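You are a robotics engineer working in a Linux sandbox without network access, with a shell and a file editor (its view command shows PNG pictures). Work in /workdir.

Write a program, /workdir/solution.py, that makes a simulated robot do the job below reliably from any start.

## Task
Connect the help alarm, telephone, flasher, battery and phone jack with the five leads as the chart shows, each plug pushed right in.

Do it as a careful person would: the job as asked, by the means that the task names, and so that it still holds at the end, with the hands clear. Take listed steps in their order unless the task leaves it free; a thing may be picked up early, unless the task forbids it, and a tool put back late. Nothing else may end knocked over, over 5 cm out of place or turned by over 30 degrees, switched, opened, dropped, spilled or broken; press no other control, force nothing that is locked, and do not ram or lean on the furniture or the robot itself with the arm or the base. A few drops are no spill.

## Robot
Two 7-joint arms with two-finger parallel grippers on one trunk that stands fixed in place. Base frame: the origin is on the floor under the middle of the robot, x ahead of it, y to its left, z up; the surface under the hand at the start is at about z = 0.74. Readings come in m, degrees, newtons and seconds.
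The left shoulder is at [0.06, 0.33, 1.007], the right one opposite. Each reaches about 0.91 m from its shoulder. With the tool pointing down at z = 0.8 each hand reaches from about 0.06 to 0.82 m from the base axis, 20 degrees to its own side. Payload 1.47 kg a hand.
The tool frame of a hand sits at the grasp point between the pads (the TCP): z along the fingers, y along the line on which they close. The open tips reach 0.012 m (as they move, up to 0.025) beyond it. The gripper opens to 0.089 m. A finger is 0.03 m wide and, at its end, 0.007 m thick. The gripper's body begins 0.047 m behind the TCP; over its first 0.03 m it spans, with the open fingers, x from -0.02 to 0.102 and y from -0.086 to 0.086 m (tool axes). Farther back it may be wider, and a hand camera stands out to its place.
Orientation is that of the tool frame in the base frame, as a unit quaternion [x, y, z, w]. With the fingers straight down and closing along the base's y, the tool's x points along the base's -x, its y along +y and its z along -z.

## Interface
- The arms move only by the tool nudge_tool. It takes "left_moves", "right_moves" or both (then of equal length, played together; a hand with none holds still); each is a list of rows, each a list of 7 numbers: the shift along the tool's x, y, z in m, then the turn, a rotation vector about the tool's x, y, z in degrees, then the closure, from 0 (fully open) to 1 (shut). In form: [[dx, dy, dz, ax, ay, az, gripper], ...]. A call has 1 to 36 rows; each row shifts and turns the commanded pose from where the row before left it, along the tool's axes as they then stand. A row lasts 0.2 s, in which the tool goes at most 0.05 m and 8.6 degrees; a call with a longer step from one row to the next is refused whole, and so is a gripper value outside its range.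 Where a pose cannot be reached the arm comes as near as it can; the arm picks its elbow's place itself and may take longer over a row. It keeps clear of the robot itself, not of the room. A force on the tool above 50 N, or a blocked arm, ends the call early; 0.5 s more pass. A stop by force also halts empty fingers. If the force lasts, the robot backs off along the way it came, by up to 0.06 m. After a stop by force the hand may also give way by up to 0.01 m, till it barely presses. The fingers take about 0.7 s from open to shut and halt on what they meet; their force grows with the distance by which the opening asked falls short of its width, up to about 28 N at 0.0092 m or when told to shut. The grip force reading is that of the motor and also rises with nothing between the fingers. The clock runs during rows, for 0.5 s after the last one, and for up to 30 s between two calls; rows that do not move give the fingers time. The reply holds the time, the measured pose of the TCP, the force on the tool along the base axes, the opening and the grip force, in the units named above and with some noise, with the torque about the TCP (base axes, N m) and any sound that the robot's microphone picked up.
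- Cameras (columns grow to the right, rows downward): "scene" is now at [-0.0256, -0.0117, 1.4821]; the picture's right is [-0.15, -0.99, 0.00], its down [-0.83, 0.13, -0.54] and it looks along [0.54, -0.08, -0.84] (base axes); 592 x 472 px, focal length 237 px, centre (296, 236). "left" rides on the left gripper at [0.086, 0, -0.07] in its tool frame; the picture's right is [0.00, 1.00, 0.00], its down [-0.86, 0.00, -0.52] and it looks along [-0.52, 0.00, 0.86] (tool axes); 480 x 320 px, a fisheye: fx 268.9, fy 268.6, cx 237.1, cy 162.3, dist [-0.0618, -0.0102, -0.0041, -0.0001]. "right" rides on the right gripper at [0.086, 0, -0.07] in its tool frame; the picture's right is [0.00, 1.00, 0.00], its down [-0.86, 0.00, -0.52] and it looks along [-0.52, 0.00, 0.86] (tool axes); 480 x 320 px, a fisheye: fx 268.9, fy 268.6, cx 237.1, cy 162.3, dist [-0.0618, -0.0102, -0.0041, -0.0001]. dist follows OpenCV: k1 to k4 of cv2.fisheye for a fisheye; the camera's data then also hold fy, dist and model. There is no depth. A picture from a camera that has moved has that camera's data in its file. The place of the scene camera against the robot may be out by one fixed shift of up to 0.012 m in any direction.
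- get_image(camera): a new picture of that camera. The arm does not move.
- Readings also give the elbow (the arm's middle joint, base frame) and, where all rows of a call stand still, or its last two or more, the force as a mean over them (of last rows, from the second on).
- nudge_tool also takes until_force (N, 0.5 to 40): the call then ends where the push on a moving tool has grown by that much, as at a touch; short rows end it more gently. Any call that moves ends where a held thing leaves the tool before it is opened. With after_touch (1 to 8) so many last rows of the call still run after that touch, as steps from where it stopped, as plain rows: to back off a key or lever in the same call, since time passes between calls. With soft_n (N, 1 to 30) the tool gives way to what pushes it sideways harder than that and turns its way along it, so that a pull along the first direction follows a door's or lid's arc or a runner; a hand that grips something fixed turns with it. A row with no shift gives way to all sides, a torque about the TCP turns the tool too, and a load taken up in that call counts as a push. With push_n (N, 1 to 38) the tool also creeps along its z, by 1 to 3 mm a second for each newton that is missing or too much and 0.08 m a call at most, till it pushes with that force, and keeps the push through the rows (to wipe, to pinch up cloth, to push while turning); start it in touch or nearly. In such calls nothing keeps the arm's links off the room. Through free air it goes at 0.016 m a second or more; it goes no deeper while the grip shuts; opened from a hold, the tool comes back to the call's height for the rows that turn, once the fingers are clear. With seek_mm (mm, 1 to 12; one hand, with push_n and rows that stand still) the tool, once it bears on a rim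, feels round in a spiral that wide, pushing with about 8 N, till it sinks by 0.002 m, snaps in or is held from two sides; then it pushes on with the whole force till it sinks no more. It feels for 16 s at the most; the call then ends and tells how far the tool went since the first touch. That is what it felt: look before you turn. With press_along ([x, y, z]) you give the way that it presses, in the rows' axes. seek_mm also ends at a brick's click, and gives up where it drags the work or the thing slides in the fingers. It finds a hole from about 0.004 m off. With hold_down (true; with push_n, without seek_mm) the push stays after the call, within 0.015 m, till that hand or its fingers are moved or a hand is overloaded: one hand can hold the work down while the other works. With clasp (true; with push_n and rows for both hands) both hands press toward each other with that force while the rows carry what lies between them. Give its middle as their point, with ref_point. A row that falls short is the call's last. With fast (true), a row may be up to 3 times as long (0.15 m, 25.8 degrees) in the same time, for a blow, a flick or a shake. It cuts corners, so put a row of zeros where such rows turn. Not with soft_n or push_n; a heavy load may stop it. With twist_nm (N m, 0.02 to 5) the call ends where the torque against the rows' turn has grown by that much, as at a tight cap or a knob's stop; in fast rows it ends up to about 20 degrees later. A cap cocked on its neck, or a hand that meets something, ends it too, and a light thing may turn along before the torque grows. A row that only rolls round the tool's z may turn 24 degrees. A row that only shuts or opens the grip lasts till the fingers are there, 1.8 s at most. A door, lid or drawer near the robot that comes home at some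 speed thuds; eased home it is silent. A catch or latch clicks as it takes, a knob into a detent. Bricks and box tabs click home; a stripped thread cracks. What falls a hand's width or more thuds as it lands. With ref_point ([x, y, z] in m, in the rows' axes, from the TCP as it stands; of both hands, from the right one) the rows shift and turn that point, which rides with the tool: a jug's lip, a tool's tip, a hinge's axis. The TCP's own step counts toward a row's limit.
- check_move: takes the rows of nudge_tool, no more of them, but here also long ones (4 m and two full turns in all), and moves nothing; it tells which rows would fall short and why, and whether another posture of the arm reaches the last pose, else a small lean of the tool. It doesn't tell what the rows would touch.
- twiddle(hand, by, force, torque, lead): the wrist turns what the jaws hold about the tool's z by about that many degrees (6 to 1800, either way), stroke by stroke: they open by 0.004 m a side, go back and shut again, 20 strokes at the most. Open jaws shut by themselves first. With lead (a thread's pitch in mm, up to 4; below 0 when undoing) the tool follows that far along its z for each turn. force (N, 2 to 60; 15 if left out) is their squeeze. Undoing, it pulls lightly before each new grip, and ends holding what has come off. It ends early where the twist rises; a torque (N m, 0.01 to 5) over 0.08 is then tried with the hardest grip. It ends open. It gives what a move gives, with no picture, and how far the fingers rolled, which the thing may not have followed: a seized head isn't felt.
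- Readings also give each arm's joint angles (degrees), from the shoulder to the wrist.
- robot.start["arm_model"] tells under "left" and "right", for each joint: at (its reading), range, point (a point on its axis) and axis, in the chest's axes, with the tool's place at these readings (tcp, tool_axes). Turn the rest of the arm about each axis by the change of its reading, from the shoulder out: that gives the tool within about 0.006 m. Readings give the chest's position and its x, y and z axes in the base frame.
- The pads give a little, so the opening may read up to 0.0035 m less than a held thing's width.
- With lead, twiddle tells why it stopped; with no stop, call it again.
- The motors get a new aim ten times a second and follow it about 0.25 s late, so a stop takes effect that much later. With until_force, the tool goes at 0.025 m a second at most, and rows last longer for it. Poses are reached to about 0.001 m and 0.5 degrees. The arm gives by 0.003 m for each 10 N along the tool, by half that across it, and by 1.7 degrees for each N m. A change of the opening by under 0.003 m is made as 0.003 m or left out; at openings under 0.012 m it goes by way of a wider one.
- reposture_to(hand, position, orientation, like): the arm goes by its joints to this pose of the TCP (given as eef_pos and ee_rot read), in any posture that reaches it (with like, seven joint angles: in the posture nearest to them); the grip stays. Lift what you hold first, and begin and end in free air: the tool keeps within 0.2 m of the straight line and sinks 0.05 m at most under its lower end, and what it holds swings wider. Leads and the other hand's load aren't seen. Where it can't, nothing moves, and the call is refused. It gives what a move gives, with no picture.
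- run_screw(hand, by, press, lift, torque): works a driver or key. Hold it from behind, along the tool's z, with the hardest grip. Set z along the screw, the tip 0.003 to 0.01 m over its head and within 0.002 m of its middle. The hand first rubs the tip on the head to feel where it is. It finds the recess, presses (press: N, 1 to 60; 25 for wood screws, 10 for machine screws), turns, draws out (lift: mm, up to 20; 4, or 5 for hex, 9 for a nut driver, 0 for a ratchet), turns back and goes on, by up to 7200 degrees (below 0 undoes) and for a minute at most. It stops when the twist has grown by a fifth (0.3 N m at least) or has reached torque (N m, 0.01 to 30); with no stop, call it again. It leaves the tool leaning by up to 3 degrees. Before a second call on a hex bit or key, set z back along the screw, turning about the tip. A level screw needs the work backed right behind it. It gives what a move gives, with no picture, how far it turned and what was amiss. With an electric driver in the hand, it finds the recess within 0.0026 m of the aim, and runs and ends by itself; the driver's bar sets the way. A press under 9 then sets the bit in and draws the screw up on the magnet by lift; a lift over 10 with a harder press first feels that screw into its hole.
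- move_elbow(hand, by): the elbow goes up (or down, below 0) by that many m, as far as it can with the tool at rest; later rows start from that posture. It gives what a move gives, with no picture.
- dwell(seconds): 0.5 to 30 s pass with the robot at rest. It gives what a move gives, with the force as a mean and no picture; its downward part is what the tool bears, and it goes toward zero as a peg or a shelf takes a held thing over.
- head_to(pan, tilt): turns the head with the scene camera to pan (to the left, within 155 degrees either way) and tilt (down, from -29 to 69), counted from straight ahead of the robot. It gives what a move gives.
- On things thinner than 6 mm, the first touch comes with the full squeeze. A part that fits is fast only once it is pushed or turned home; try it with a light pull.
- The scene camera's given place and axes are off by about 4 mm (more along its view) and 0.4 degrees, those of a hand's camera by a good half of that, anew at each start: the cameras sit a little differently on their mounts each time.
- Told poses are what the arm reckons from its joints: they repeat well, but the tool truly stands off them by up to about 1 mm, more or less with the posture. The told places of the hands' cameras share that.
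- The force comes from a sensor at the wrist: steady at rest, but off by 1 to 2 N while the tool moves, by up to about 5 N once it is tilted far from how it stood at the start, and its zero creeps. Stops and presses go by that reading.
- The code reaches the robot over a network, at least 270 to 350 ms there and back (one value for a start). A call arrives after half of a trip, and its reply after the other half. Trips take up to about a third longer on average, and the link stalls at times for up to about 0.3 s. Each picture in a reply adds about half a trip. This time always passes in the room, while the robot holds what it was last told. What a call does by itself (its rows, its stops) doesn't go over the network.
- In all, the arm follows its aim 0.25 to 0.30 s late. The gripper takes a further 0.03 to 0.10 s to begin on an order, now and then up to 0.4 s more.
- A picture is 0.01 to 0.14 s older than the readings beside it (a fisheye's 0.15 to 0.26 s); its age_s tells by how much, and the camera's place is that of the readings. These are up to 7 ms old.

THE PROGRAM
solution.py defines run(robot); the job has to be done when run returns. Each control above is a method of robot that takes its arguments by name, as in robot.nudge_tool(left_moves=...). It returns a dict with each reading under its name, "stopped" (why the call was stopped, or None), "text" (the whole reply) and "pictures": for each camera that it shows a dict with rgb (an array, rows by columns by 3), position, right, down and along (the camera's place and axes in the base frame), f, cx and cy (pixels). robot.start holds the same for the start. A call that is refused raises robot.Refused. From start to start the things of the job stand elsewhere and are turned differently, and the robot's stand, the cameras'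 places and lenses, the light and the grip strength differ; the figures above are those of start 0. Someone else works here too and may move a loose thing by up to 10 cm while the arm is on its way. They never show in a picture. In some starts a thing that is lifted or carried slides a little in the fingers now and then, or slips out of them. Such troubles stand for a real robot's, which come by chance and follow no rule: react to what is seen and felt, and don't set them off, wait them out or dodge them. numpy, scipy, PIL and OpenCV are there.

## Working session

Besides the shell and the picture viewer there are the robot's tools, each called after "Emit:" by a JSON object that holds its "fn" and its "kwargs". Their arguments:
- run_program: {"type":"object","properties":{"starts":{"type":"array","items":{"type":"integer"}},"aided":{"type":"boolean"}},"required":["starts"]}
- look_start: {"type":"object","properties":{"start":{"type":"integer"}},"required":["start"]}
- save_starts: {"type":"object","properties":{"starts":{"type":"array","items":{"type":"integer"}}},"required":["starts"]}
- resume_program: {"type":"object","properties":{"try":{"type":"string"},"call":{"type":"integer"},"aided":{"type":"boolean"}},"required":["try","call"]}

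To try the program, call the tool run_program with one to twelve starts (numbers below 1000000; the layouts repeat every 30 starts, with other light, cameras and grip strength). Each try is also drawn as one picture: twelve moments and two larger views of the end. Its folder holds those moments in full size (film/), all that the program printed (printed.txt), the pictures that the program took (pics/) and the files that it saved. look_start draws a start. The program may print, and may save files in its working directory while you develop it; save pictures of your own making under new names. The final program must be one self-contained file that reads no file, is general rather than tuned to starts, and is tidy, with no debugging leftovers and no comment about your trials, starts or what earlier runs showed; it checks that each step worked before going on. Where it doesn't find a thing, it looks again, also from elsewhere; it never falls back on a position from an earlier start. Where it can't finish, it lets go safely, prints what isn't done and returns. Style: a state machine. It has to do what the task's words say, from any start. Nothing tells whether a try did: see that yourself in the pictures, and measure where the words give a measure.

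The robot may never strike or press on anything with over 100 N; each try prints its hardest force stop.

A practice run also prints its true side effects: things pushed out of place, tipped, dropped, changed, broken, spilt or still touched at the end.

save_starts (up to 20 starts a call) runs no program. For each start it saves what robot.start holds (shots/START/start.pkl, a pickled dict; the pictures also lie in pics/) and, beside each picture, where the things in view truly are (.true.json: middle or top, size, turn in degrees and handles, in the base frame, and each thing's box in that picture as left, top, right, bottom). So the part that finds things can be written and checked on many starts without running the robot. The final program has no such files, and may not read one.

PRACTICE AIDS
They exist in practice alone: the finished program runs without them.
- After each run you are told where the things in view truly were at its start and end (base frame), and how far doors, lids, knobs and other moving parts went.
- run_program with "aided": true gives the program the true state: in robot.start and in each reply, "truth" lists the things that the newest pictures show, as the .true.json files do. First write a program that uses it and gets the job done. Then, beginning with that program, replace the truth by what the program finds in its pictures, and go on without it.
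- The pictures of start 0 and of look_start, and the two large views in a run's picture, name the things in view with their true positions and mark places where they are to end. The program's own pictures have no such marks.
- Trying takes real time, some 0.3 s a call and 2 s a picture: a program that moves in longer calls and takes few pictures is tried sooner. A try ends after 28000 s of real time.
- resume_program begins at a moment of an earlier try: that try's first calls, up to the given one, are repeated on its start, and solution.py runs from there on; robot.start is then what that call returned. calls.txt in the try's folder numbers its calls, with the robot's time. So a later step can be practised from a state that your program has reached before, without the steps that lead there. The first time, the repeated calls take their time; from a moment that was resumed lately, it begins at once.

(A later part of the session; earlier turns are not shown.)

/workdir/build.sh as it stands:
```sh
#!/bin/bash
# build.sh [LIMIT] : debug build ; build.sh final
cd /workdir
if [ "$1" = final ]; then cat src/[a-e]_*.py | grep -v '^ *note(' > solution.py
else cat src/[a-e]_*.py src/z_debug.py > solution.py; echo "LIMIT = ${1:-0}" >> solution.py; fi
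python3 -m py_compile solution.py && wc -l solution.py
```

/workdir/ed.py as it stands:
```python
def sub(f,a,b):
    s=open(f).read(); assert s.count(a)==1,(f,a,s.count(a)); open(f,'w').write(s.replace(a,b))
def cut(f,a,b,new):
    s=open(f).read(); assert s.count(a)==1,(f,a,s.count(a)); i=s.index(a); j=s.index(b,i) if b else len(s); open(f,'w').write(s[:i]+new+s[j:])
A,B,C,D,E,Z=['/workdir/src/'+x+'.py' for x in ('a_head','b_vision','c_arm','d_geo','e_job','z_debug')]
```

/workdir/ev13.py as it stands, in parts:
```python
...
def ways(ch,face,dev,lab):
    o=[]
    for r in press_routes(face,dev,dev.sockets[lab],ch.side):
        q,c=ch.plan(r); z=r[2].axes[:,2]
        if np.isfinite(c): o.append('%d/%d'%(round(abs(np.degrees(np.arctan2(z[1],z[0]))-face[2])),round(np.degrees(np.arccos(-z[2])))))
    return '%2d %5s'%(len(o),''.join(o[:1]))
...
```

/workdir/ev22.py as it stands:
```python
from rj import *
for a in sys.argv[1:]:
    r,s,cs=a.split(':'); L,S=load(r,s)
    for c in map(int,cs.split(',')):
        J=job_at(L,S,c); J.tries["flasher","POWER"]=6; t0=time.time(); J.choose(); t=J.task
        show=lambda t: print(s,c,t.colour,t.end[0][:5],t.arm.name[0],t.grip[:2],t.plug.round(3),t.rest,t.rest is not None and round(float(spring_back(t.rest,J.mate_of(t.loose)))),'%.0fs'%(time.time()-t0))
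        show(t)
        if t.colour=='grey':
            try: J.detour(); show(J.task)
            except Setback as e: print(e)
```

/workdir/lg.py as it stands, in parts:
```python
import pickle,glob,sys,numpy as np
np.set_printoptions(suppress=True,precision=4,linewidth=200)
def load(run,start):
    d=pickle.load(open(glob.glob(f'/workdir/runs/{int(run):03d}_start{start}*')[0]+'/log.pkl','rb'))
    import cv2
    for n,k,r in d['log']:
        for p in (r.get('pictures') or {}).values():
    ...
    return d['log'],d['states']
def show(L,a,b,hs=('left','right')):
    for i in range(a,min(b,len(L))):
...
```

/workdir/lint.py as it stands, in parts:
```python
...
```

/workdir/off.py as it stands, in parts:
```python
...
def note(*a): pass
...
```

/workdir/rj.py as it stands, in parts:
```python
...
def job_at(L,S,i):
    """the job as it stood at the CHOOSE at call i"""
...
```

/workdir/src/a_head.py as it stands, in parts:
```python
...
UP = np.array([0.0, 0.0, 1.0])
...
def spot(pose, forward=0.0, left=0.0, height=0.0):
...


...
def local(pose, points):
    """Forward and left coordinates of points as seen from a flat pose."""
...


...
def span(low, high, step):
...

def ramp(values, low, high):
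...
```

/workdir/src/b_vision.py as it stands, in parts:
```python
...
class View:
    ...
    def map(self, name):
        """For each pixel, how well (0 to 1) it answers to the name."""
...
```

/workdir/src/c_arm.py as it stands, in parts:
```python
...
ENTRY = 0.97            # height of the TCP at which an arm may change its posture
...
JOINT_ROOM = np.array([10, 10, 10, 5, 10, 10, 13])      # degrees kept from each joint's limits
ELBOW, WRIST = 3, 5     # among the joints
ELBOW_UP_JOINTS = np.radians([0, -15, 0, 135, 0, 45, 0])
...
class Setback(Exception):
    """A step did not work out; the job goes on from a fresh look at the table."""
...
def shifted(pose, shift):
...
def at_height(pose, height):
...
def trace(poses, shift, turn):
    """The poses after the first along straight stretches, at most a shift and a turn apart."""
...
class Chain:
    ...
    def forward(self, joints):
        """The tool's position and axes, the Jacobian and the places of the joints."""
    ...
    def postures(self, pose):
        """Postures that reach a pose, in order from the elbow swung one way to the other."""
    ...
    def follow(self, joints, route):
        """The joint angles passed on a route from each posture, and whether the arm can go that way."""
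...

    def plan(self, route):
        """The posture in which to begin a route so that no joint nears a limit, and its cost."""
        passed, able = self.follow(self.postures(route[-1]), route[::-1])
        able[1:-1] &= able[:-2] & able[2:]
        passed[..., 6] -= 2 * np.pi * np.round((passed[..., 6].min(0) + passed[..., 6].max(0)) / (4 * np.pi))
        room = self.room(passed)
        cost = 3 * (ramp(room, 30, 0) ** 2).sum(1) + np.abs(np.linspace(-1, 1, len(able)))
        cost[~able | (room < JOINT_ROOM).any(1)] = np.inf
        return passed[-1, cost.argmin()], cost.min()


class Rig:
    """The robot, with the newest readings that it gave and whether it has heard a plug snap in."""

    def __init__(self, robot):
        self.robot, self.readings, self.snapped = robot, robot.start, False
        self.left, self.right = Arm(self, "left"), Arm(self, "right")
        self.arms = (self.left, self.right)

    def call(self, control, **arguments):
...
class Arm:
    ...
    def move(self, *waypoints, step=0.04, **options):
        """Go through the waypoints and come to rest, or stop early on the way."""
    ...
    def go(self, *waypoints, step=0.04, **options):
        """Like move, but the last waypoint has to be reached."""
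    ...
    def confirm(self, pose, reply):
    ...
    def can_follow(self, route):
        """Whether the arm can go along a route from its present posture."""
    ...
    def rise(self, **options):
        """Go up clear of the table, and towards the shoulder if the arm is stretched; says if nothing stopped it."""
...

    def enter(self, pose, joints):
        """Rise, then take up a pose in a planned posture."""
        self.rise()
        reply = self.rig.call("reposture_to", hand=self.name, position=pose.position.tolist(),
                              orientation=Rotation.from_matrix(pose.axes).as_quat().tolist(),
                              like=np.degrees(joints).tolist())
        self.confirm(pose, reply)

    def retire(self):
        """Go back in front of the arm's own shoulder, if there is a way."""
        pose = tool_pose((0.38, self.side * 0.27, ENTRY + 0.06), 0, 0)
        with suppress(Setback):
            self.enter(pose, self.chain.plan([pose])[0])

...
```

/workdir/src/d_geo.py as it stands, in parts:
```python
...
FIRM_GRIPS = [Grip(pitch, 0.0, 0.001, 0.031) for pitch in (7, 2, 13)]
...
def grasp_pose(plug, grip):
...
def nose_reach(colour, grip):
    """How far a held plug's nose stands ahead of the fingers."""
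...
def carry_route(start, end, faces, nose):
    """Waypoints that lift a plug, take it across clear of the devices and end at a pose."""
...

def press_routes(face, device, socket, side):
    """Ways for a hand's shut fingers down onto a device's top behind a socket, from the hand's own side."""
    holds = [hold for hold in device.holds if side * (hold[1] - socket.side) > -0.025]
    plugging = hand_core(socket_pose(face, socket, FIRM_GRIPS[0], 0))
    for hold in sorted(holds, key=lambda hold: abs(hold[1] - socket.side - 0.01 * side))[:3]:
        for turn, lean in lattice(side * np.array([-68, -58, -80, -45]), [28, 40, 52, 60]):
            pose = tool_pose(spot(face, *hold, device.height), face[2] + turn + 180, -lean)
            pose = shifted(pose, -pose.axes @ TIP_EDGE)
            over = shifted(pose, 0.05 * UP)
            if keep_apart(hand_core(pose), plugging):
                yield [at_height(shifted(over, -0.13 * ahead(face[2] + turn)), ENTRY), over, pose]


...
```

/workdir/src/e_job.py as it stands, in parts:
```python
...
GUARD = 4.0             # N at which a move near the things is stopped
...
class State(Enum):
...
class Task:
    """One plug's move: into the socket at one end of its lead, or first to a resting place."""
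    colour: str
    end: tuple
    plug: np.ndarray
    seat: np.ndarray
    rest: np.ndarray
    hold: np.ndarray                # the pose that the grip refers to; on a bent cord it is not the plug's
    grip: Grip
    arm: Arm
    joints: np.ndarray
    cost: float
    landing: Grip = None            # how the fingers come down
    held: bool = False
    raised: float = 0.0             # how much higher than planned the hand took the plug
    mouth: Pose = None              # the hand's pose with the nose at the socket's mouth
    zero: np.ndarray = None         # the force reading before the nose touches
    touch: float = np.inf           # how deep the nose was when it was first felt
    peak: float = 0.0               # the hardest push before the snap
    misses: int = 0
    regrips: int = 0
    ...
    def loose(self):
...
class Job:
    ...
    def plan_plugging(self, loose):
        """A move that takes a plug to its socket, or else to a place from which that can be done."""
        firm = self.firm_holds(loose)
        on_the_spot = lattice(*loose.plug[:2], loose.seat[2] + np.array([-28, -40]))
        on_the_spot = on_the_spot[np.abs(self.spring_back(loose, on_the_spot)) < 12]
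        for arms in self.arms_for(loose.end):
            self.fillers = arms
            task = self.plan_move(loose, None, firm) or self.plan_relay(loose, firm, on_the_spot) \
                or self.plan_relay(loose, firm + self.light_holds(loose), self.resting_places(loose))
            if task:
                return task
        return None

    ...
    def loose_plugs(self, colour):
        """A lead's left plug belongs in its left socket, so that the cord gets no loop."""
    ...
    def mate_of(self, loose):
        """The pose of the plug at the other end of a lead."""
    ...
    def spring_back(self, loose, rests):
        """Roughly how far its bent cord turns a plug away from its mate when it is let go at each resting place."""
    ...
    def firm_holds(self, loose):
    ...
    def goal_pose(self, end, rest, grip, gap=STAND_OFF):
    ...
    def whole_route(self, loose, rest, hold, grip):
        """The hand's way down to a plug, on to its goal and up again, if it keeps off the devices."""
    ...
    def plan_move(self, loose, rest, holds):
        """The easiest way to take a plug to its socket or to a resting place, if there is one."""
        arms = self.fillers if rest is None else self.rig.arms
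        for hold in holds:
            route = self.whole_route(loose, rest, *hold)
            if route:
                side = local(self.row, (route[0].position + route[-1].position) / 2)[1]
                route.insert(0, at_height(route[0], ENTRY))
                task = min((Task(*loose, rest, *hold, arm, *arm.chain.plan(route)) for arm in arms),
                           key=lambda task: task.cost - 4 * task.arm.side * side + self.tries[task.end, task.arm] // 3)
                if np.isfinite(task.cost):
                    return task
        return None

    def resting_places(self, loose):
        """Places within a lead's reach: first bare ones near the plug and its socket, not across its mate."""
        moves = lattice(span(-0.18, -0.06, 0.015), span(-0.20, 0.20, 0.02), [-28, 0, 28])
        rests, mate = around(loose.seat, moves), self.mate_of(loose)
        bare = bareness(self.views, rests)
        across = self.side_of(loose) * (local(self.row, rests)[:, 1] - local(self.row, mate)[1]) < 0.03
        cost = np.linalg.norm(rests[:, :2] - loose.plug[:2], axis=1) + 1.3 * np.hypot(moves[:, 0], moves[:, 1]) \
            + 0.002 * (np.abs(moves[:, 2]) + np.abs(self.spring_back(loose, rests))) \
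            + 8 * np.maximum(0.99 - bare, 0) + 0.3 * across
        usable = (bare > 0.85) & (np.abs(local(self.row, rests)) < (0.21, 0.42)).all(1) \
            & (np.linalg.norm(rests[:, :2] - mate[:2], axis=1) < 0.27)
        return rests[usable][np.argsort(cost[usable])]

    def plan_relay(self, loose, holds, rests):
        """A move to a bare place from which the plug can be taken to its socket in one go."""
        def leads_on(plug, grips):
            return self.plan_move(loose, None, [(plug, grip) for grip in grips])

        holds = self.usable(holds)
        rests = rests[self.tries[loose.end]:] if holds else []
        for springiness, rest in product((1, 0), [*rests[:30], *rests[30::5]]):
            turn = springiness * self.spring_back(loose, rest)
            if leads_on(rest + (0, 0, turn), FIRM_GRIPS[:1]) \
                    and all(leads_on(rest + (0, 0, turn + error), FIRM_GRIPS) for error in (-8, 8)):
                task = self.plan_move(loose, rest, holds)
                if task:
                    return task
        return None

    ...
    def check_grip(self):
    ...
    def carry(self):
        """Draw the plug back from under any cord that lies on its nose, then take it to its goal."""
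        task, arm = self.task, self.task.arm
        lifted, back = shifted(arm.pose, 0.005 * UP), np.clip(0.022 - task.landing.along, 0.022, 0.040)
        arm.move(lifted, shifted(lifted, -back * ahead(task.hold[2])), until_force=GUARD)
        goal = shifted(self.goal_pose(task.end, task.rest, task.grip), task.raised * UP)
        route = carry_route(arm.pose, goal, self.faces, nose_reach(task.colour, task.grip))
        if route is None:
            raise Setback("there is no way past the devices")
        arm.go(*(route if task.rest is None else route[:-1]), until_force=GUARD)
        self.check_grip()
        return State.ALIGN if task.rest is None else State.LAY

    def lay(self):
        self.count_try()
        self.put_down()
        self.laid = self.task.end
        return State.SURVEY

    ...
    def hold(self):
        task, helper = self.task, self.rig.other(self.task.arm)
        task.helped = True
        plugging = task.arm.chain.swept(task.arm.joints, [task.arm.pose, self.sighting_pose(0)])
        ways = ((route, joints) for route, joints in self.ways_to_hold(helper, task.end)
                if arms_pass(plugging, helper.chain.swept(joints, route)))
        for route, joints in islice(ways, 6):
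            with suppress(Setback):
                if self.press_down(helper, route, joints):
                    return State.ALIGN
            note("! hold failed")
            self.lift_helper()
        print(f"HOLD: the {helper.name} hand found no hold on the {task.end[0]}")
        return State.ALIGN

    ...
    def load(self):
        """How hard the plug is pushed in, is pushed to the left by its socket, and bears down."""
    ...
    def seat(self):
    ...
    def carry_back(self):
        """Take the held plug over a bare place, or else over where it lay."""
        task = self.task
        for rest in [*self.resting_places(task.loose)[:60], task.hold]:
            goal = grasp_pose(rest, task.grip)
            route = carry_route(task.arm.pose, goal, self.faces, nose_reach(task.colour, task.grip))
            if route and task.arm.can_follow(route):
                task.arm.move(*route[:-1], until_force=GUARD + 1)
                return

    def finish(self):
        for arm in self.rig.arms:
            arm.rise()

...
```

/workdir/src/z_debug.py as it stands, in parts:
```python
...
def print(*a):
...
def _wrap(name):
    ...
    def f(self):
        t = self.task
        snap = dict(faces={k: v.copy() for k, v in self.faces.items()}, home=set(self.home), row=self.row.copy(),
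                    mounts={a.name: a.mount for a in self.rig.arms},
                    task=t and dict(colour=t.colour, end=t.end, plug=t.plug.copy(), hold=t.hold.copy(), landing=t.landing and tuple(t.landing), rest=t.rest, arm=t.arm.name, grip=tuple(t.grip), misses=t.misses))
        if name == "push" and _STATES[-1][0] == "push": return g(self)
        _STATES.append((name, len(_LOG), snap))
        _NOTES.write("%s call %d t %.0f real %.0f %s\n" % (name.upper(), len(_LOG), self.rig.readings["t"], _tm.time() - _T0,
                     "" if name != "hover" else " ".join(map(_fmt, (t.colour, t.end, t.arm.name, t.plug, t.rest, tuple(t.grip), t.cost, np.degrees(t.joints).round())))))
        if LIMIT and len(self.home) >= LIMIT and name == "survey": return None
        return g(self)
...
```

```bash
cd /workdir && sed -i 's/spring_back(t.rest,J.mate_of(t.loose))/J.spring_back(t.loose,t.rest)/; s/if t.colour==.grey.:/if 0:/' ev22.py; export OMP_NUM_THREADS=1; (python3 ev22.py 28:120:302 28:132:353 28:134:400 28:140:475 28:143:434 2>&1 | cut -c1-200 ) & python3 ev22.py 28:151:455 28:154:431 28:158:338 27:146:17 27:128:441 2>&1 | cut -c1-200; wait
```

```text
151 455 grey phone l (7, 0.0) [ 0.457  0.188 15.4  ] [  0.3335   0.2031 -20.3   ] 48 16s
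154 431 grey phone l (7, 0.0) [0.547 0.199 9.1  ] [ 0.5967  0.2587 -7.28  ] 22 1s
158 338 grey phone r (7, 0.0) [ 0.47   0.212 12.7  ] [  0.4724   0.2427 -18.58  ] 30 13s
146 17 grey phone l (7, 0.0) [ 0.382  0.024 -3.7  ] [ 0.477   0.1058 -3.    ] 30 2s
128 441 grey phone l (13, 0.0) [ 0.43   0.265 36.1  ] [0.4289 0.338  8.38  ] 39 11s
120 302 grey phone r (0, 0.02) [ 0.466  0.171 15.5  ] [  0.4212   0.242  -21.5   ] 42 26s
132 353 grey phone l (7, 0.0) [ 0.628  0.177 26.5  ] [  0.6797   0.2648 -15.58  ] 25 6s
134 400 grey phone r (7, 0.0) [ 0.448  0.159 39.8  ] [  0.4846   0.2312 -26.18  ] 36 5s
140 475 grey phone r (0, 0.0) [0.471 0.177 6.5  ] [  0.4449   0.2401 -22.12  ] 41 17s
143 434 grey phone r (2, 0.0) [ 0.415  0.126 63.   ] [  0.4626   0.1759 -32.8   ] 24 7s
```

```bash
cd /workdir && cat > jm.py <<'EOF'
from rj import *
for a in sys.argv[1:]:
    r,s,c=a.split(':'); L,S=load(r,s); J=job_at(L,S,int(c)); lo=[l for l in J.loose_plugs('grey') if l.end[0]=='phone jack'][0]; m=J.mate_of(lo)
    out=[f'{a} plug {lo.plug.round(3)} seat {lo.seat.round(3)} mate {m.round(3)} row {J.row.round(3)}']
    Y=np.arange(-40,61,10)
    for back in (-0.04,-0.08,-0.12,-0.16):
        l=[]
        for side in (0.0,0.05,0.10,0.15,0.22):
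            p=spot(m,back,side)
            l.append(''.join('#' if J.plan_move(lo,None,[(np.array([*p[:2],m[2]+y]),g) for g in FIRM_GRIPS]) else '|' if y==0 else '.' for y in Y))
        out.append(f'{back} '+'  '.join(l))
    print('\n'.join(out),flush=True)
EOF
export OMP_NUM_THREADS=1; python3 jm.py 28:120:302 28:132:353 28:134:400 28:140:475 > j1.txt & python3 jm.py 28:143:434 28:151:455 28:154:431 28:158:338 > j2.txt; wait; cat j1.txt j2.txt; python3 - <<'EOF'
import sys; sys.path.insert(0,'/workdir')
from off import *
L,S=load(28,120); print(L[0][2]['arm_model']['left']['range'])
EOF
```

```text
28:120:302 plug [ 0.466  0.171 15.5  ] seat [0.531 0.335 6.5  ] mate [ 0.49   0.073 14.   ] row [ 0.582 -0.021  6.079]
-0.04 ##..|######  #...|..####  ##..|......  ###.|......  ####|......
-0.08 ....|..####  #...|......  ##..|......  ###.|......  ####|......
-0.12 ....|..####  #...|......  ##..|......  ##..|......  ###.|......
-0.16 ....|...#..  #...|......  #...|......  ##..|......  ###.|......
28:132:353 plug [ 0.628  0.177 26.5  ] seat [  0.764   0.345 -15.58 ] mate [  0.693   0.072 -14.3  ] row [  0.687  -0.007 -14.543]
-0.04 ....|......  ####|......  .####......  ..####.....  #######....
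-0.08 ####|......  ####|......  #####......  ######.....  #######....
-0.12 ###.|......  ####|......  #####......  ######.....  #######....
-0.16 ###.|......  ####|......  #####......  ######.....  #######....
28:134:400 plug [ 0.448  0.159 39.8  ] seat [0.541 0.353 1.82 ] mate [ 0.592  0.079 -2.36 ] row [ 0.573 -0.007  2.986]
-0.04 ....|......  ....#####..  ....|......  ....|......  ....|......
-0.08 ###########  #####.#####  .####..###.  #####..##..  ...##......
-0.12 ####|.#####  ####|....##  ####|....##  ####|......  ######....#
-0.16 ##..|.....#  ###.|......  ####|......  #####......  ######.....
28:140:475 plug [0.471 0.177 6.5  ] seat [0.507 0.367 5.88 ] mate [ 0.521  0.078 13.16 ] row [0.558 0.011 6.067]
-0.04 ....|......  ###.|...#..  ##..|...#..  ###.|......  ####|......
-0.08 ##..|..####  #...|......  ##..|....#.  ###.|...#..  ####|......
-0.12 ....|..####  #...|.#####  ##..|###.##  ###.|......  ####|......
-0.16 ...########  #...#######  ##..|..####  ##..|......  ###.|......
28:143:434 plug [ 0.415  0.126 63.   ] seat [ 0.536  0.33  -4.8  ] mate [ 0.513  0.051 -3.42 ] row [ 0.525 -0.03  -3.819]
-0.04 ....|......  #########..  ########.##  #######...#  ######.....
-0.08 #######..##  ######.....  ####|......  #####......  ######.....
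-0.12 ###.|.##...  ###.|.###..  ####|.###..  ####|...##.  .####....#.
-0.16 ##..#######  ###.#######  ####|######  .###|...###  ...##..####
28:151:455 plug [ 0.457  0.188 15.4  ] seat [0.49  0.386 7.7  ] mate [0.527 0.1   6.06 ] row [0.556 0.031 8.457]
-0.04 ....|......  ###.|......  .##.|......  .###|......  .####......
-0.08 #...|......  ##..|......  ###.|......  ####|......  #####......
-0.12 ##..|......  ##..|......  ###.|......  ####|......  ##..#......
-0.16 ##..|....##  ##..|....##  ###.|......  ####|......  #####......
28:154:431 plug [0.547 0.199 9.1  ] seat [ 0.671  0.37  -7.28 ] mate [ 0.656  0.083 -6.94 ] row [ 0.639  0.011 -7.215]
-0.04 ....|......  .#########.  ...#######.  ...#####...  ..###......
-0.08 ###########  ###########  ###########  ###########  ##########.
-0.12 ###########  ###########  ###########  ###########  ###########
-0.16 ###########  ###########  ###########  ###########  ###########
28:158:338 plug [ 0.47   0.212 12.7  ] seat [0.509 0.391 9.42 ] mate [ 0.567  0.12  11.52 ] row [ 0.586  0.038 10.235]
-0.04 ....|......  #########..  ####|...###  ####|.....#  .####......
-0.08 ###########  ###.|....##  ###.|.....#  ###.|......  #####......
-0.12 ##..|....##  ##..|......  ##..|......  ###.|......  ####|......
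-0.16 #...|...#..  ##..|......  ###.|......  ###.|......  ####|......
[[-175.0, 175.0], [-116.0, 118.0], [-175.0, 175.0], [-3.0, 181.0], [-175.0, 175.0], [-95.0, 178.0], [-175.0, 175.0]]
```

```bash
cd /workdir && cat > jm2.py <<'EOF'
from rj import *
def table(ch,route):
    passed,able=ch.follow(ch.postures(route[-1]),route[::-1])
    passed[...,6]-=2*np.pi*np.round((passed[...,6].min(0)+passed[...,6].max(0))/(4*np.pi))
    room=ch.room(passed); ok=able&(room>=JOINT_ROOM).all(1)
    return passed,able,room,ok
for a in sys.argv[1:]:
    r,s,c=a.split(':'); L,S=load(r,s); J=job_at(L,S,int(c)); lo=[l for l in J.loose_plugs('grey') if l.end[0]=='phone jack'][0]; m=J.mate_of(lo)
    print(a); ch=J.rig.left.chain; g=FIRM_GRIPS[0]
    for nm,route in (('pick',[at_height(grasp_pose(lo.plug,g),ENTRY),grasp_pose(lo.plug,g)]),('sock',[J.goal_pose(lo.end,None,g),J.goal_pose(lo.end,None,g,-0.01)])):
        passed,able,room,ok=table(ch,route); P=ch.forward(passed[0])[3]
        for k in range(len(ok)):
            if able[max(k-1,0):k+2].any(): print(nm,k,np.degrees(passed[0,k]).round(),'elbow',P[ELBOW][k].round(3),'wrist z %.2f'%P[WRIST][k][2],able[k],room[k].round()[[5,6]],ok[k])
EOF
python3 jm2.py 28:120:302 | cut -c1-150
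```

```text
28:120:302
pick 4 [  98.   40.  -70.  138.   60.   37. -182.] elbow [0.081 0.124 1.221] wrist z 1.00 False [112.  -7.] False
pick 5 [  96.   35.  -67.  138.   54.   34. -178.] elbow [0.09  0.14  1.234] wrist z 1.00 True [114.  -3.] False
pick 6 [  93.   31.  -64.  139.   49.   30. -175.] elbow [0.099 0.156 1.245] wrist z 1.00 True [116.  -0.] False
pick 7 [  89.   28.  -61.  140.   44.   28. -171.] elbow [0.108 0.171 1.254] wrist z 1.00 True [118.   4.] False
pick 8 [  86.   25.  -57.  140.   38.   26. -168.] elbow [0.115 0.185 1.261] wrist z 1.00 True [119.   7.] False
pick 9 [  82.   22.  -54.  141.   33.   24. -164.] elbow [0.122 0.198 1.266] wrist z 1.00 False [119.  11.] False
pick 10 [  77.   20.  -50.  141.   28.   23. -160.] elbow [0.128 0.209 1.27 ] wrist z 1.00 False [116.  15.] False
pick 11 [  73.   18.  -46.  142.   22.   22. -156.] elbow [0.134 0.22  1.274] wrist z 1.00 True [116.  19.] True
pick 12 [  68.   17.  -41.  142.   17.   21. -152.] elbow [0.138 0.23  1.276] wrist z 1.00 True [116.  23.] True
pick 13 [  63.   16.  -37.  142.   13.   21. -149.] elbow [0.143 0.239 1.278] wrist z 1.00 True [116.  26.] True
pick 14 [  57.   14.  -32.  142.    8.   20. -146.] elbow [0.147 0.247 1.279] wrist z 1.00 True [115.  29.] True
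pick 15 [  52.   14.  -27.  142.    4.   20. -143.] elbow [0.15  0.255 1.28 ] wrist z 1.01 True [115.  32.] True
pick 16 [  46.   13.  -21.  143.    1.   20. -140.] elbow [0.153 0.262 1.281] wrist z 1.01 True [115.  35.] True
pick 17 [  40.   13.  -16.  142.   -3.   20. -137.] elbow [0.156 0.268 1.282] wrist z 1.01 True [115.  38.] True
pick 18 [  34.   12.  -10.  142.   -6.   20. -135.] elbow [0.159 0.275 1.282] wrist z 1.01 True [115.  40.] True
pick 19 [  28.   12.   -5.  142.  -10.   20. -132.] elbow [0.162 0.281 1.282] wrist z 1.01 True [115.  38.] True
pick 20 [  22.   12.    1.  142.  -13.   21. -130.] elbow [0.165 0.287 1.282] wrist z 1.01 True [116.  37.] True
pick 21 [  16.   12.    6.  142.  -16.   21. -128.] elbow [0.168 0.294 1.282] wrist z 1.01 True [116.  36.] True
pick 22 [  10.   13.   12.  142.  -19.   21. -126.] elbow [0.17  0.3   1.282] wrist z 1.01 True [116.  34.] True
pick 23 [   4.   13.   18.  142.  -22.   22. -123.] elbow [0.173 0.307 1.281] wrist z 1.01 True [117.  33.] True
pick 24 [  -2.   14.   23.  141.  -26.   22. -121.] elbow [0.176 0.314 1.28 ] wrist z 1.01 True [117.  31.] True
pick 25 [  -8.   14.   29.  141.  -29.   23. -118.] elbow [0.179 0.321 1.279] wrist z 1.01 True [118.  29.] True
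pick 26 [ -14.   15.   34.  141.  -32.   24. -116.] elbow [0.183 0.33  1.278] wrist z 1.01 True [119.  27.] True
pick 27 [ -19.   17.   40.  140.  -36.   25. -113.] elbow [0.187 0.339 1.276] wrist z 1.01 True [120.  24.] True
pick 28 [ -25.   18.   45.  140.  -40.   26. -110.] elbow [0.191 0.35  1.273] wrist z 1.01 True [120.  21.] True
pick 29 [ -30.   20.   50.  140.  -44.   28. -108.] elbow [0.195 0.362 1.27 ] wrist z 1.01 False [120.  19.] False
pick 30 [ -35.   23.   55.  139.  -49.   30. -105.] elbow [0.201 0.375 1.265] wrist z 1.01 False [115.  53.] False
pick 31 [ -39.   26.   59.  138.  -53.   33. -102.] elbow [0.206 0.391 1.259] wrist z 1.01 True [115.  55.] True
pick 32 [-43.  29.  63. 138. -58.  36. -99.] elbow [0.212 0.408 1.251] wrist z 1.01 False [113.  60.] False
sock 3 [ 74.  52. -79. 129.  69.  54. 141.] elbow [0.174 0.114 1.178] wrist z 1.03 False [124.  34.] False
sock 4 [ 73.  47. -76. 129.  65.  50. 143.] elbow [0.174 0.132 1.197] wrist z 1.03 True [128.  32.] True
sock 5 [ 71.  42. -73. 130.  60.  45. 145.] elbow [0.175 0.15  1.214] wrist z 1.03 True [133.  30.] True
sock 6 [ 69.  37. -69. 130.  55.  41. 148.] elbow [0.175 0.169 1.229] wrist z 1.03 True [133.  27.] True
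sock 7 [ 66.  33. -66. 131.  50.  38. 151.] elbow [0.176 0.187 1.241] wrist z 1.03 True [129.  23.] True
sock 8 [ 63.  29. -62. 131.  45.  35. 154.] elbow [0.177 0.205 1.251] wrist z 1.03 True [126.  19.] True
sock 9 [ 59.  26. -58. 132.  40.  33. 158.] elbow [0.177 0.221 1.258] wrist z 1.03 True [123.  14.] True
sock 10 [ 55.  23. -54. 132.  35.  31. 161.] elbow [0.177 0.237 1.264] wrist z 1.03 True [121.  10.] False
sock 11 [ 50.  21. -49. 133.  30.  30. 164.] elbow [0.178 0.25  1.268] wrist z 1.03 True [120.   5.] False
sock 12 [ 46.  19. -45. 133.  26.  28. 168.] elbow [0.178 0.263 1.272] wrist z 1.03 True [119.   2.] False
sock 13 [ 40.  17. -39. 134.  22.  27. 171.] elbow [0.178 0.274 1.274] wrist z 1.03 True [119.  -1.] False
sock 14 [ 35.  16. -34. 134.  18.  27. 173.] elbow [0.178 0.284 1.276] wrist z 1.03 True [118.  -4.] False
sock 15 [ 29.  15. -29. 134.  14.  26. 176.] elbow [0.178 0.293 1.278] wrist z 1.03 True [118.  -6.] False
sock 16 [  23.   14.  -23.  134.   11.   26. -181.] elbow [0.178 0.302 1.279] wrist z 1.03 True [118.  -6.] False
sock 17 [  17.   14.  -17.  134.    7.   26. -179.] elbow [0.178 0.309 1.279] wrist z 1.03 True [118.  -4.] False
sock 18 [  11.   13.  -12.  134.    4.   26. -177.] elbow [0.178 0.317 1.28 ] wrist z 1.03 True [118.  -2.] False
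sock 19 [   5.   13.   -6.  134.    1.   26. -175.] elbow [0.178 0.324 1.28 ] wrist z 1.03 True [118.   0.] False
sock 20 [  -1.   13.    0.  134.   -2.   26. -172.] elbow [0.178 0.331 1.28 ] wrist z 1.03 True [118.   3.] False
sock 21 [  -7.   13.    6.  134.   -5.   26. -170.] elbow [0.178 0.338 1.28 ] wrist z 1.03 True [118.   5.] False
sock 22 [ -13.   13.   12.  134.   -8.   26. -168.] elbow [0.178 0.345 1.28 ] wrist z 1.03 True [118.   6.] False
sock 23 [ -19.   14.   18.  134.  -11.   26. -166.] elbow [0.178 0.353 1.279] wrist z 1.03 True [118.   8.] False
sock 24 [ -25.   14.   23.  134.  -14.   26. -164.] elbow [0.178 0.361 1.279] wrist z 1.03 True [118.   9.] False
sock 25 [ -30.   15.   29.  134.  -17.   27. -161.] elbow [0.177 0.369 1.277] wrist z 1.03 True [119.  11.] False
sock 26 [ -36.   16.   34.  134.  -21.   27. -158.] elbow [0.177 0.379 1.276] wrist z 1.03 True [119.  13.] True
sock 27 [ -42.   18.   40.  133.  -25.   28. -156.] elbow [0.177 0.389 1.274] wrist z 1.03 True [119.  16.] True
sock 28 [ -47.   19.   45.  133.  -29.   29. -153.] elbow [0.177 0.4   1.271] wrist z 1.03 True [120.  18.] True
sock 29 [ -52.   21.   50.  133.  -33.   30. -150.] elbow [0.176 0.413 1.268] wrist z 1.03 True [121.  22.] True
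sock 30 [ -56.   24.   55.  132.  -38.   32. -146.] elbow [0.176 0.427 1.263] wrist z 1.03 True [122.  26.] True
sock 31 [ -60.   26.   59.  132.  -43.   34. -143.] elbow [0.176 0.442 1.257] wrist z 1.03 True [124.  30.] True
sock 32 [ -64.   30.   63.  131.  -48.   37. -140.] elbow [0.175 0.459 1.249] wrist z 1.03 False [127.  35.] False
```

```bash
cd /workdir && cat > p32.py <<'EOF'
from ed import *
cut(C,"    def plan(self, route):","class Rig:",'''    def ways(self, route):
        """The postures in which a route may begin, those in which it then ends, and how near joints come to limits."""
        passed, able = self.follow(self.postures(route[-1]), route[::-1])
        able[1:-1] &= able[:-2] & able[2:]
        passed[..., 6] -= 2 * np.pi * np.round((passed[..., 6].min(0) + passed[..., 6].max(0)) / (4 * np.pi))
        room = self.room(passed)
        cost = 3 * (ramp(room, 30, 0) ** 2).sum(1) + np.abs(np.linspace(-1, 1, len(able)))
        cost[~able | (room < JOINT_ROOM).any(1)] = np.inf
        return passed[-1], passed[0], cost

    def plan(self, *legs):
        """The best posture in which to begin each leg of a route, with the elbow swung between legs, and the cost."""
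        firsts, ends, total = self.ways(legs[0])
        chosen = [firsts]
        for firsts, lasts, cost in map(self.ways, legs[1:]):
            swing = np.abs(firsts[:, None] - ends).max(2)
            sums = total + np.where(swing < MOST_SWING, swing, np.inf)
            chosen, ends, total = [*(one[sums.argmin(1)] for one in chosen), firsts], lasts, cost + sums.min(1)
        return *(one[total.argmin()] for one in chosen), total.min()


''')
sub(C,"ELBOW, WRIST = 3, 5 ","MOST_SWING = 1.2        # radians that a joint may turn while the elbow swings round a resting hand\nELBOW, WRIST = 3, 5 ")
cut(C,"    def enter(self, pose, joints):","    def retire(",'''    def reposture(self, pose, joints):
        reply = self.rig.call("reposture_to", hand=self.name, position=pose.position.tolist(),
                              orientation=Rotation.from_matrix(pose.axes).as_quat().tolist(),
                              like=np.degrees(joints).tolist())
        self.confirm(pose, reply)

    def enter(self, pose, joints):
        """Rise, then take up a pose in a planned posture."""
        self.rise()
        self.reposture(pose, joints)

    def swing_elbow(self, joints):
        """Go over to another posture in steps so small that the hand stays where it is."""
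        pose, count = self.pose, int(np.abs(joints - self.joints).max() / 0.25 + 0.8)
        for between in np.linspace(self.joints, joints, count + 1)[1:]:
            self.reposture(pose, between)

''')
sub(D,'''def press_routes(''','''def in_legs(route, count):
    """A route cut into so many legs along the stretch on which the hand goes farthest."""
    lengths = [np.linalg.norm((end.position - start.position)[:2]) for start, end in zip(route, route[1:])]
    cut = np.argmax(lengths) + 1
    stops = trace(route[cut - 1:cut + 1], max(lengths) / count + 1e-6, np.inf)[:-1]
    parts = [route[:cut], *([stop] for stop in stops), route[cut:]]
    return [first + second for first, second in zip(parts, parts[1:])]


def press_routes(''')
sub(E,'''    joints: np.ndarray
    cost: float
''','''    joints: np.ndarray              # the posture in which the arm sets out
    swings: list                    # the poses on the way at which it goes over to other postures, with these
    cost: float
''')
cut(E,"        for hold in holds:\n            route = self.whole_route(loose, rest, *hold)\n            if route:\n                side","    def resting_places(",'''        for count, hold in product((1, 3) if rest is None else (1,), holds):
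            route = self.whole_route(loose, rest, *hold)
            if route:
                side = local(self.row, (route[0].position + route[-1].position) / 2)[1]
                legs, tasks = in_legs([at_height(route[0], ENTRY), *route], count), []
                for arm in arms:
                    joints, *later, cost = arm.chain.plan(*legs)
                    swings = [(leg[0], posture) for leg, posture in zip(legs[1:], later)]
                    cost += self.tries[loose.end, arm] // 3 - 4 * arm.side * side
                    if np.isfinite(cost):
                        tasks.append(Task(*loose, rest, *hold, arm, joints, swings, cost))
                if tasks:
                    return min(tasks, key=lambda task: task.cost)
        return None

''')
cut(E,"        goal = shifted(self.goal_pose(task.end, task.rest, task.grip), task.raised * UP)","    def lay(self):",'''        for pose, joints in task.swings:
            arm.go(*self.way_to(pose), until_force=GUARD)
            arm.swing_elbow(joints)
            note("! swing", np.degrees(arm.joints - joints).round())
        route = self.way_to(shifted(self.goal_pose(task.end, task.rest, task.grip), task.raised * UP))
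        arm.go(*(route if task.rest is None else route[:-1]), until_force=GUARD)
        self.check_grip()
        return State.ALIGN if task.rest is None else State.LAY

    def way_to(self, goal):
        task = self.task
        route = carry_route(task.arm.pose, goal, self.faces, nose_reach(task.colour, task.grip))
        if route is None:
            raise Setback("there is no way past the devices")
        return route

''')
cut(E,"            goal = grasp_pose(rest, task.grip)\n","    def finish(",'''            with suppress(Setback):
                route = self.way_to(grasp_pose(rest, task.grip))
                if task.arm.can_follow(route):
                    task.arm.move(*route[:-1], until_force=GUARD + 1)
                    return

''')
EOF
python3 p32.py; export OMP_NUM_THREADS=1; python3 jm.py 28:120:302 28:132:353 28:134:400 28:140:475 > j1.txt & python3 jm.py 28:143:434 28:151:455 28:158:338 > j2.txt; wait; cat j1.txt j2.txt
```

```text
28:120:302 plug [ 0.466  0.171 15.5  ] seat [0.531 0.335 6.5  ] mate [ 0.49   0.073 14.   ] row [ 0.582 -0.021  6.079]
-0.04 ###########  ###########  ##.########  ###.#######  ####|..####
-0.08 ###########  #.#########  ##..#######  ###.|...###  ####|......
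-0.12 ###########  #..########  ##..|......  ##..|......  ###.|......
-0.16 ....|...##.  #...|......  #...|......  ##..|......  ###.|......
28:132:353 plug [ 0.628  0.177 26.5  ] seat [  0.764   0.345 -15.58 ] mate [  0.693   0.072 -14.3  ] row [  0.687  -0.007 -14.543]
-0.04 ....|......  ####|......  .####......  ..####.....  #######....
-0.08 ####|......  ####|......  #####......  ######.....  #######....
-0.12 ####|......  ####|......  #####......  ######.....  #######....
-0.16 ###.|......  ####|......  #####......  ######.....  #######....
28:134:400 plug [ 0.448  0.159 39.8  ] seat [0.541 0.353 1.82 ] mate [ 0.592  0.079 -2.36 ] row [ 0.573 -0.007  2.986]
-0.04 ....|......  ....#####..  ....|......  ....|......  ....|......
-0.08 ###########  ###########  .#########.  #########..  ..######...
-0.12 ###########  ###########  ###########  ###########  ###########
-0.16 ###########  ###.#######  ####|######  #####.#####  ######.####
28:140:475 plug [0.471 0.177 6.5  ] seat [0.507 0.367 5.88 ] mate [ 0.521  0.078 13.16 ] row [0.558 0.011 6.067]
-0.04 ....|......  #########..  ###########  ###########  ###########
-0.08 ###########  ###########  ###########  ##########.  ###########
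-0.12 ###########  ###########  ###########  ###########  #######..##
-0.16 ###########  ###########  ###########  ##..|......  ###.|......
28:143:434 plug [ 0.415  0.126 63.   ] seat [ 0.536  0.33  -4.8  ] mate [ 0.513  0.051 -3.42 ] row [ 0.525 -0.03  -3.819]
-0.04 ....|......  ##########.  ###########  ###########  ###########
-0.08 ###########  ###########  ###########  ###########  ###########
-0.12 ###########  ###########  ###########  ###########  ###########
-0.16 ###########  ###########  ###########  ###########  ###########
28:151:455 plug [ 0.457  0.188 15.4  ] seat [0.49  0.386 7.7  ] mate [0.527 0.1   6.06 ] row [0.556 0.031 8.457]
-0.04 ....|......  ###.|.##...  ####|..##..  ####|......  #######....
-0.08 ##.########  ##..#######  ###########  ####|######  #####.#####
-0.12 ###########  ###########  ###.#######  ###########  ###########
-0.16 ###########  ###########  ###########  ###########  ###########
28:158:338 plug [ 0.47   0.212 12.7  ] seat [0.509 0.391 9.42 ] mate [ 0.567  0.12  11.52 ] row [ 0.586  0.038 10.235]
-0.04 ....|......  #########..  ###########  ###########  ###########
-0.08 ###########  ###########  ###########  ###########  ###########
-0.12 ###########  ###########  ###########  ###########  ####|...#..
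-0.16 ###########  ###########  ######.#...  ######..#..  ######...##
```

```bash
cd /workdir && python3 - <<'EOF'
from off import *
D=[]
for st in (120,132,140,143):
    L,S=load(28,st); t=0
    for n,k,r in L:
        if n=='reposture_to' and 'refused' not in r:
            D.append((np.abs(np.array(r[k['hand']+'_joint angles'])-k['like']).max(),np.abs(np.array(q[k['hand']+'_joint angles'])-k['like']).max(),r['t']-q['t']))
        if 'left_eef_pos' in r: q=r
D=np.array(D); print(len(D),np.percentile(D[:,0],[50,90,99,100])); print(D[np.argsort(D[:,1])][:12].round(1))
EOF
```

```text
261 [1.2209 2.6233 5.2229 9.0795]
[[ 0.2  3.4  4. ]
 [ 0.4  3.9  6.1]
 [ 0.6  4.3  6. ]
 [ 0.4  5.1  4.5]
 [ 0.5  5.2  3.9]
 [ 1.   6.5  1.3]
 [ 1.8  6.9  4. ]
 [ 0.8  8.4  6.1]
 [ 1.7 11.5  4.2]
 [ 0.7 12.1  1.3]
 [ 1.5 12.3  1.3]
 [ 1.1 13.2  5.9]]
```

```bash
cd /workdir && cat > p33.py <<'EOF'
from ed import *
sub(E,'''        for count, hold in product((1, 3) if rest is None else (1,), holds):
            route = self.whole_route(loose, rest, *hold)
''','''        for count, hold in product((1, 3), holds):
            route = (count == 1 or hold[1] in FIRM_GRIPS) and self.whole_route(loose, rest, *hold)
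''')
EOF
python3 p33.py; cat > jm3.py <<'EOF'
from rj import *
for a in sys.argv[1:]:
    r,s,c=a.split(':'); L,S=load(r,s); J=job_at(L,S,int(c)); lo=[l for l in J.loose_plugs('grey') if l.end[0]=='phone jack'][0]; m=J.mate_of(lo)
    out=[f'{a} plug {lo.plug.round(3)} {local(m,lo.plug).round(3)} seat {lo.seat.round(3)} mate {m.round(3)} row {J.row.round(3)}']
    Y=np.arange(-50,21,10)
    for back in (-0.06,-0.09,-0.12,-0.16):
        l=[];l2=[]
        for side in (0.05,0.09,0.13,0.18):
            p=spot(m,back,side)
            l.append(''.join('#' if J.plan_move(lo,None,[(np.array([*p[:2],m[2]+y]),g) for g in FIRM_GRIPS]) else '|' if y==0 else '.' for y in Y))
            T=[J.plan_move(lo,np.array([*p[:2],m[2]+y]),J.firm_holds(lo)) for y in Y]
            l2.append(''.join((t.arm.name[0].upper() if t.swings else t.arm.name[0]) if t else '.' for t in T))
        out.append(f'{back} '+'  '.join(l)+'     '+'  '.join(l2))
    print('\n'.join(out),flush=True)
EOF
export OMP_NUM_THREADS=1; python3 jm3.py 28:132:353 & python3 ev22.py 28:132:353,415,437,458,480,501 28:120:302 28:140:475 27:146:17 27:139:398 28:154:431; wait; python3 nt.py 28 132 501 530 | grep -E "HOVER|hover" | cut -c1-200
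```

```text
28:132:353 plug [ 0.628  0.177 26.5  ] [-0.089  0.086] seat [  0.764   0.345 -15.58 ] mate [  0.693   0.072 -14.3  ] row [  0.687  -0.007 -14.543]
-0.06 #####|..  ######..  ######..  #######.     ...lllll  ...lllll  ....llll  ....llll
-0.09 #####|..  ######..  ######..  #######.     ...lllll  ...lllll  ....llll  ....llll
-0.12 #####|..  ######..  ######..  #######.     ...lllll  ...lllll  ....llll  ....llll
-0.16 #####|..  ######..  ######..  #######.     ...lllll  ...lllll  ...lllll  ....llll
132 353 grey phone l (7, 0.0) [ 0.628  0.177 26.5  ] [  0.6797   0.2648 -15.58  ] 25 18s
132 415 grey phone l (7, 0.0) [ 0.67   0.253 29.8  ] [  0.6916   0.301  -14.14  ] 35 18s
132 437 grey phone l (13, 0.0) [ 0.693  0.312 33.2  ] [  0.6182   0.3245 -16.04  ] 47 17s
132 458 grey phone l (7, 0.0) [ 0.611  0.302 22.3  ] [  0.6911   0.3008 -14.02  ] 35 29s
132 480 grey phone l (7, 0.0) [0.682 0.278 9.5  ] [  0.696    0.3219 -14.86  ] 42 18s
132 501 grey phone l (7, 0.0) [ 0.659  0.322 32.3  ] [  0.6807   0.263  -14.56  ] 24 22s
120 302 grey phone l (7, 0.0) [ 0.466  0.171 15.5  ] None False 1s
140 475 grey phone l (7, 0.0) [0.471 0.177 6.5  ] None False 0s
146 17 grey phone l (7, 0.0) [ 0.382  0.024 -3.7  ] None False 1s
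139 398 grey phone l (7, 0.0) [  0.662   0.224 -25.8  ] [  0.6745   0.2958 -41.78  ] 41 2s
154 431 grey phone l (7, 0.0) [0.547 0.199 9.1  ] [ 0.5967  0.2587 -7.28  ] 22 1s
HOVER call 501 t 1321 real 3579 grey [phone jack LINE] left [ 0.659   0.3222 32.3   ] [  0.6611   0.2474 -14.56  ] [2 0.0000 0.0010 0.0310] 0.93 [ -50.   60.   91.   83.  -62.   93. -114.]
  505 hover [ 0.0033  0.0026 -1.    ]
HOVER call 523 t 1397 real 3765 grey [phone jack LINE] left [  0.6562   0.2461 -12.    ] None [2 0.0000 0.0010 0.0310] 0.58 [ 56.  44. -72.  84.  43.  80. 151.]
  527 hover [0.004  0.0013 2.5   ]
```

```bash
cd /workdir && cat > p34.py <<'EOF'
from ed import *
sub(E,"np.array([-28, -40]))","np.array([-40, -28, -16]))")
sub(E,"np.abs(self.spring_back(loose, on_the_spot)) < 12]","np.abs(self.spring_back(loose, on_the_spot)) < 20]")
sub(E,"span(-0.20, 0.20, 0.02), [-28, 0, 28])","span(-0.22, 0.22, 0.02), [-28, -14, 0, 28])")
sub(E,"product((1, 0), [*rests[:30]","product((1, 0.5, 0), [*rests[:30]")
EOF
python3 p34.py; export OMP_NUM_THREADS=1; python3 ev22.py 28:132:353,415,437 & python3 ev22.py 28:132:458,480,501; wait
```

```text
132 353 grey phone l (7, 0.0) [ 0.628  0.177 26.5  ] [  0.6851   0.2841 -15.58  ] 31 24s
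132 415 grey phone l (7, 0.0) [ 0.67   0.253 29.8  ] [  0.6623   0.1847 -28.14  ] 9 26s
132 437 grey phone l (13, 0.0) [ 0.693  0.312 33.2  ] [  0.6516   0.1692 -30.04  ] 7 16s
132 458 grey phone l (7, 0.0) [ 0.611  0.302 22.3  ] [  0.6377   0.1492 -28.02  ] 2 12s
132 480 grey phone l (2, 0.0) [0.682 0.278 9.5  ] [  0.5937   0.287  -28.86  ] 47 53s
132 501 grey phone l (7, 0.0) [ 0.659  0.322 32.3  ] [  0.6505   0.1469 -28.56  ] 0 10s
```

```bash
cd /workdir && python3 - <<'EOF'
from rj import *
L,S=load(28,132); J=job_at(L,S,353); lo=[l for l in J.loose_plugs('grey') if l.end[0]=='phone jack'][0]
for y in (-28,-20,-16,-12,-8,0):
    r=np.array([*lo.plug[:2],lo.seat[2]+y]); sb=J.spring_back(lo,r)
    print(y,round(sb),bool(J.plan_move(lo,r,J.firm_holds(lo))),[bool(J.plan_move(lo,None,[(r+(0,0,sb*s+e),g) for g in FIRM_GRIPS])) for s in (1,.5) for e in (-8,0,8)])
EOF
```

```text
-28 20 False [True, True, True, True, True, True]
-20 15 True [True, True, True, True, True, True]
-16 13 True [True, True, False, True, True, True]
-12 11 True [True, True, False, True, True, True]
-8 8 True [True, True, False, True, True, False]
0 3 True [True, True, False, True, True, False]
```

```bash
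cd /workdir && cat > p35.py <<'EOF'
from ed import *
sub(E,"            if leads_on(rest + (0, 0, turn), FIRM_GRIPS[:1]) \\","            if leads_on(rest + (0, 0, turn), FIRM_GRIPS[:1] if springiness == 1 else FIRM_GRIPS) \\")
sub(Z,'tuple(t.grip), t.cost,','tuple(t.grip), t.cost, len(t.swings),')
EOF
python3 p35.py; export OMP_NUM_THREADS=1; python3 ev22.py 28:132:353 & python3 st12.py | tail -15; wait; ./build.sh final; python3 lint.py; ./build.sh 0; cat sbk.py | head -40
```

```text
132 353 grey phone l (7, 0.0) [ 0.628  0.177 26.5  ] [  0.6851   0.2841 -15.58  ] 31 25s
1 00100000 00100000 gLI:L yBE:R(2,0)> yBE:R kPO:R k5 :R r12:R rPO:R bPH:L gLI:L(2,0) bLI:L 4s
2  00000000 gLI:L yBE:R kPO:R k5 :R r12:R rPO:R yBE:R bPH:L(2,0) bLI:L(13,0) gLI:L 3s
3  00000000 gLI:L yBE:R kPO:R k5 :R r12:R rPO:R yBE:R bPH:L bLI:L gLI:L 5s
4  00000000 yBE:R gLI:L yBE:R kPO:R r12:R k5 :R rPO:R bPH:L gLI:L> bLI:L> 31s
5  00000000 yBE:R r12:R yBE:R kPO:R k5 :R rPO:R gLI:L bPH:L bLI:L gLI:L 4s
6  00000000 bLI:L yBE:R(2,0) kPO:R k5 :R r12:R rPO:R bPH:R gLI:L gLI:R yBE:R 3s
11  00000000 yBE:R kPO:R k5 :R r12:R yBE:L rPO:L gLI:L bPH:L bLI:L> gLI:L 3s
19  00000000 yBE:R kPO:R k5 :R yBE:R> r12:R rPO:R gLI:L bPH:L bLI:L> gLI:L 4s
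21  00000000 kPO:R k5 :R r12:R! rPO:R gLI:L yBE:R yBE:R bPH:L gLI:L> bLI:L 14s
26  00000000 gLI:L bLI:L yBE:R> yBE:R kPO:R k5 :R r12:R rPO:L bPH:L gLI:L 4s
27  00000000 yBE:R kPO:R k5 :R r12:R gLI:L rPO:L yBE:R bPH:L> gLI:L> bLI:L 13s
28  00000000 r12:R yBE:R> yBE:R kPO:R(13,0) k5 :R rPO:R gLI:L bPH:L bLI:L gLI:L 8s
1929 solution.py
2012 solution.py
import sys,glob,re
# the episodes (from HOVER to the next SURVEY) that did not end in a plain success
run=int(sys.argv[1])
for s in sys.argv[2:] or [d.split('start')[1] for d in sorted(glob.glob(f'runs/{run:03d}_*'))]:
    T=open(f'runs/{run:03d}_start{s}/notes.txt').read().split('\n')
    print('=====',s); ep=[]
    def flush():
        t=' '.join(ep)
        if ep and (' plug is in ' not in t or re.search('BACK_OFF|cling|hold failed|HOLD:|blocked|doubt|gone',t)): print(' '.join(ep)[:420])
        ep.clear()
    for l in T:
        if l.startswith('SURVEY'): flush(); continue
        m=re.match(r'HOVER call (\d+) t \d+ real \d+ (\w+) \[(\w+)[^\]]*\] (\w)\w+ \[([^\]]*)\] (None|\[[^\]]*\])',l)
        f=lambda x:'(%.3f %.3f %.0f)'%tuple(map(float,x.strip('[]').split())) if x!='None' else ''
        if m: ep.append('%s %s/%s %s %s>%s'%(m[1],m[2],m[3][:3],m[4],f(m[5]),f(m[6]))); continue
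        m=re.match(r'\s+(\d+) (\S+) (.*)',l)
        if m:
            k,r=m[2],m[3]
            if k=='landings': ep.append(r)
            elif k=='holds': ep.append('H'+re.sub(r'-?0\.0(\d\d)0',r'\1:',r).replace('] [',',').replace(': ',':'))
            elif k=='land': v=r.replace('[','').replace(']','').split(); ep.append('L%.0f/%.1f'%(1000*float(v[1]),1000*float(v[4])))
            elif k=='grip': ep.append('G%.1f'%(1000*float(r.split()[0])))
            elif k=='PRINT': ep.append('*'+m[1]+' '+r[:34])
            elif k=='gone': ep.append('gone '+r)
            elif k=='!' and re.search('cling|hold failed|blocked',r): ep.append('!'+r[:20])
        elif re.match('BACK_OFF|LAY|ROLL|REGRIP',l): ep.append(l.split()[0])
    flush()
```

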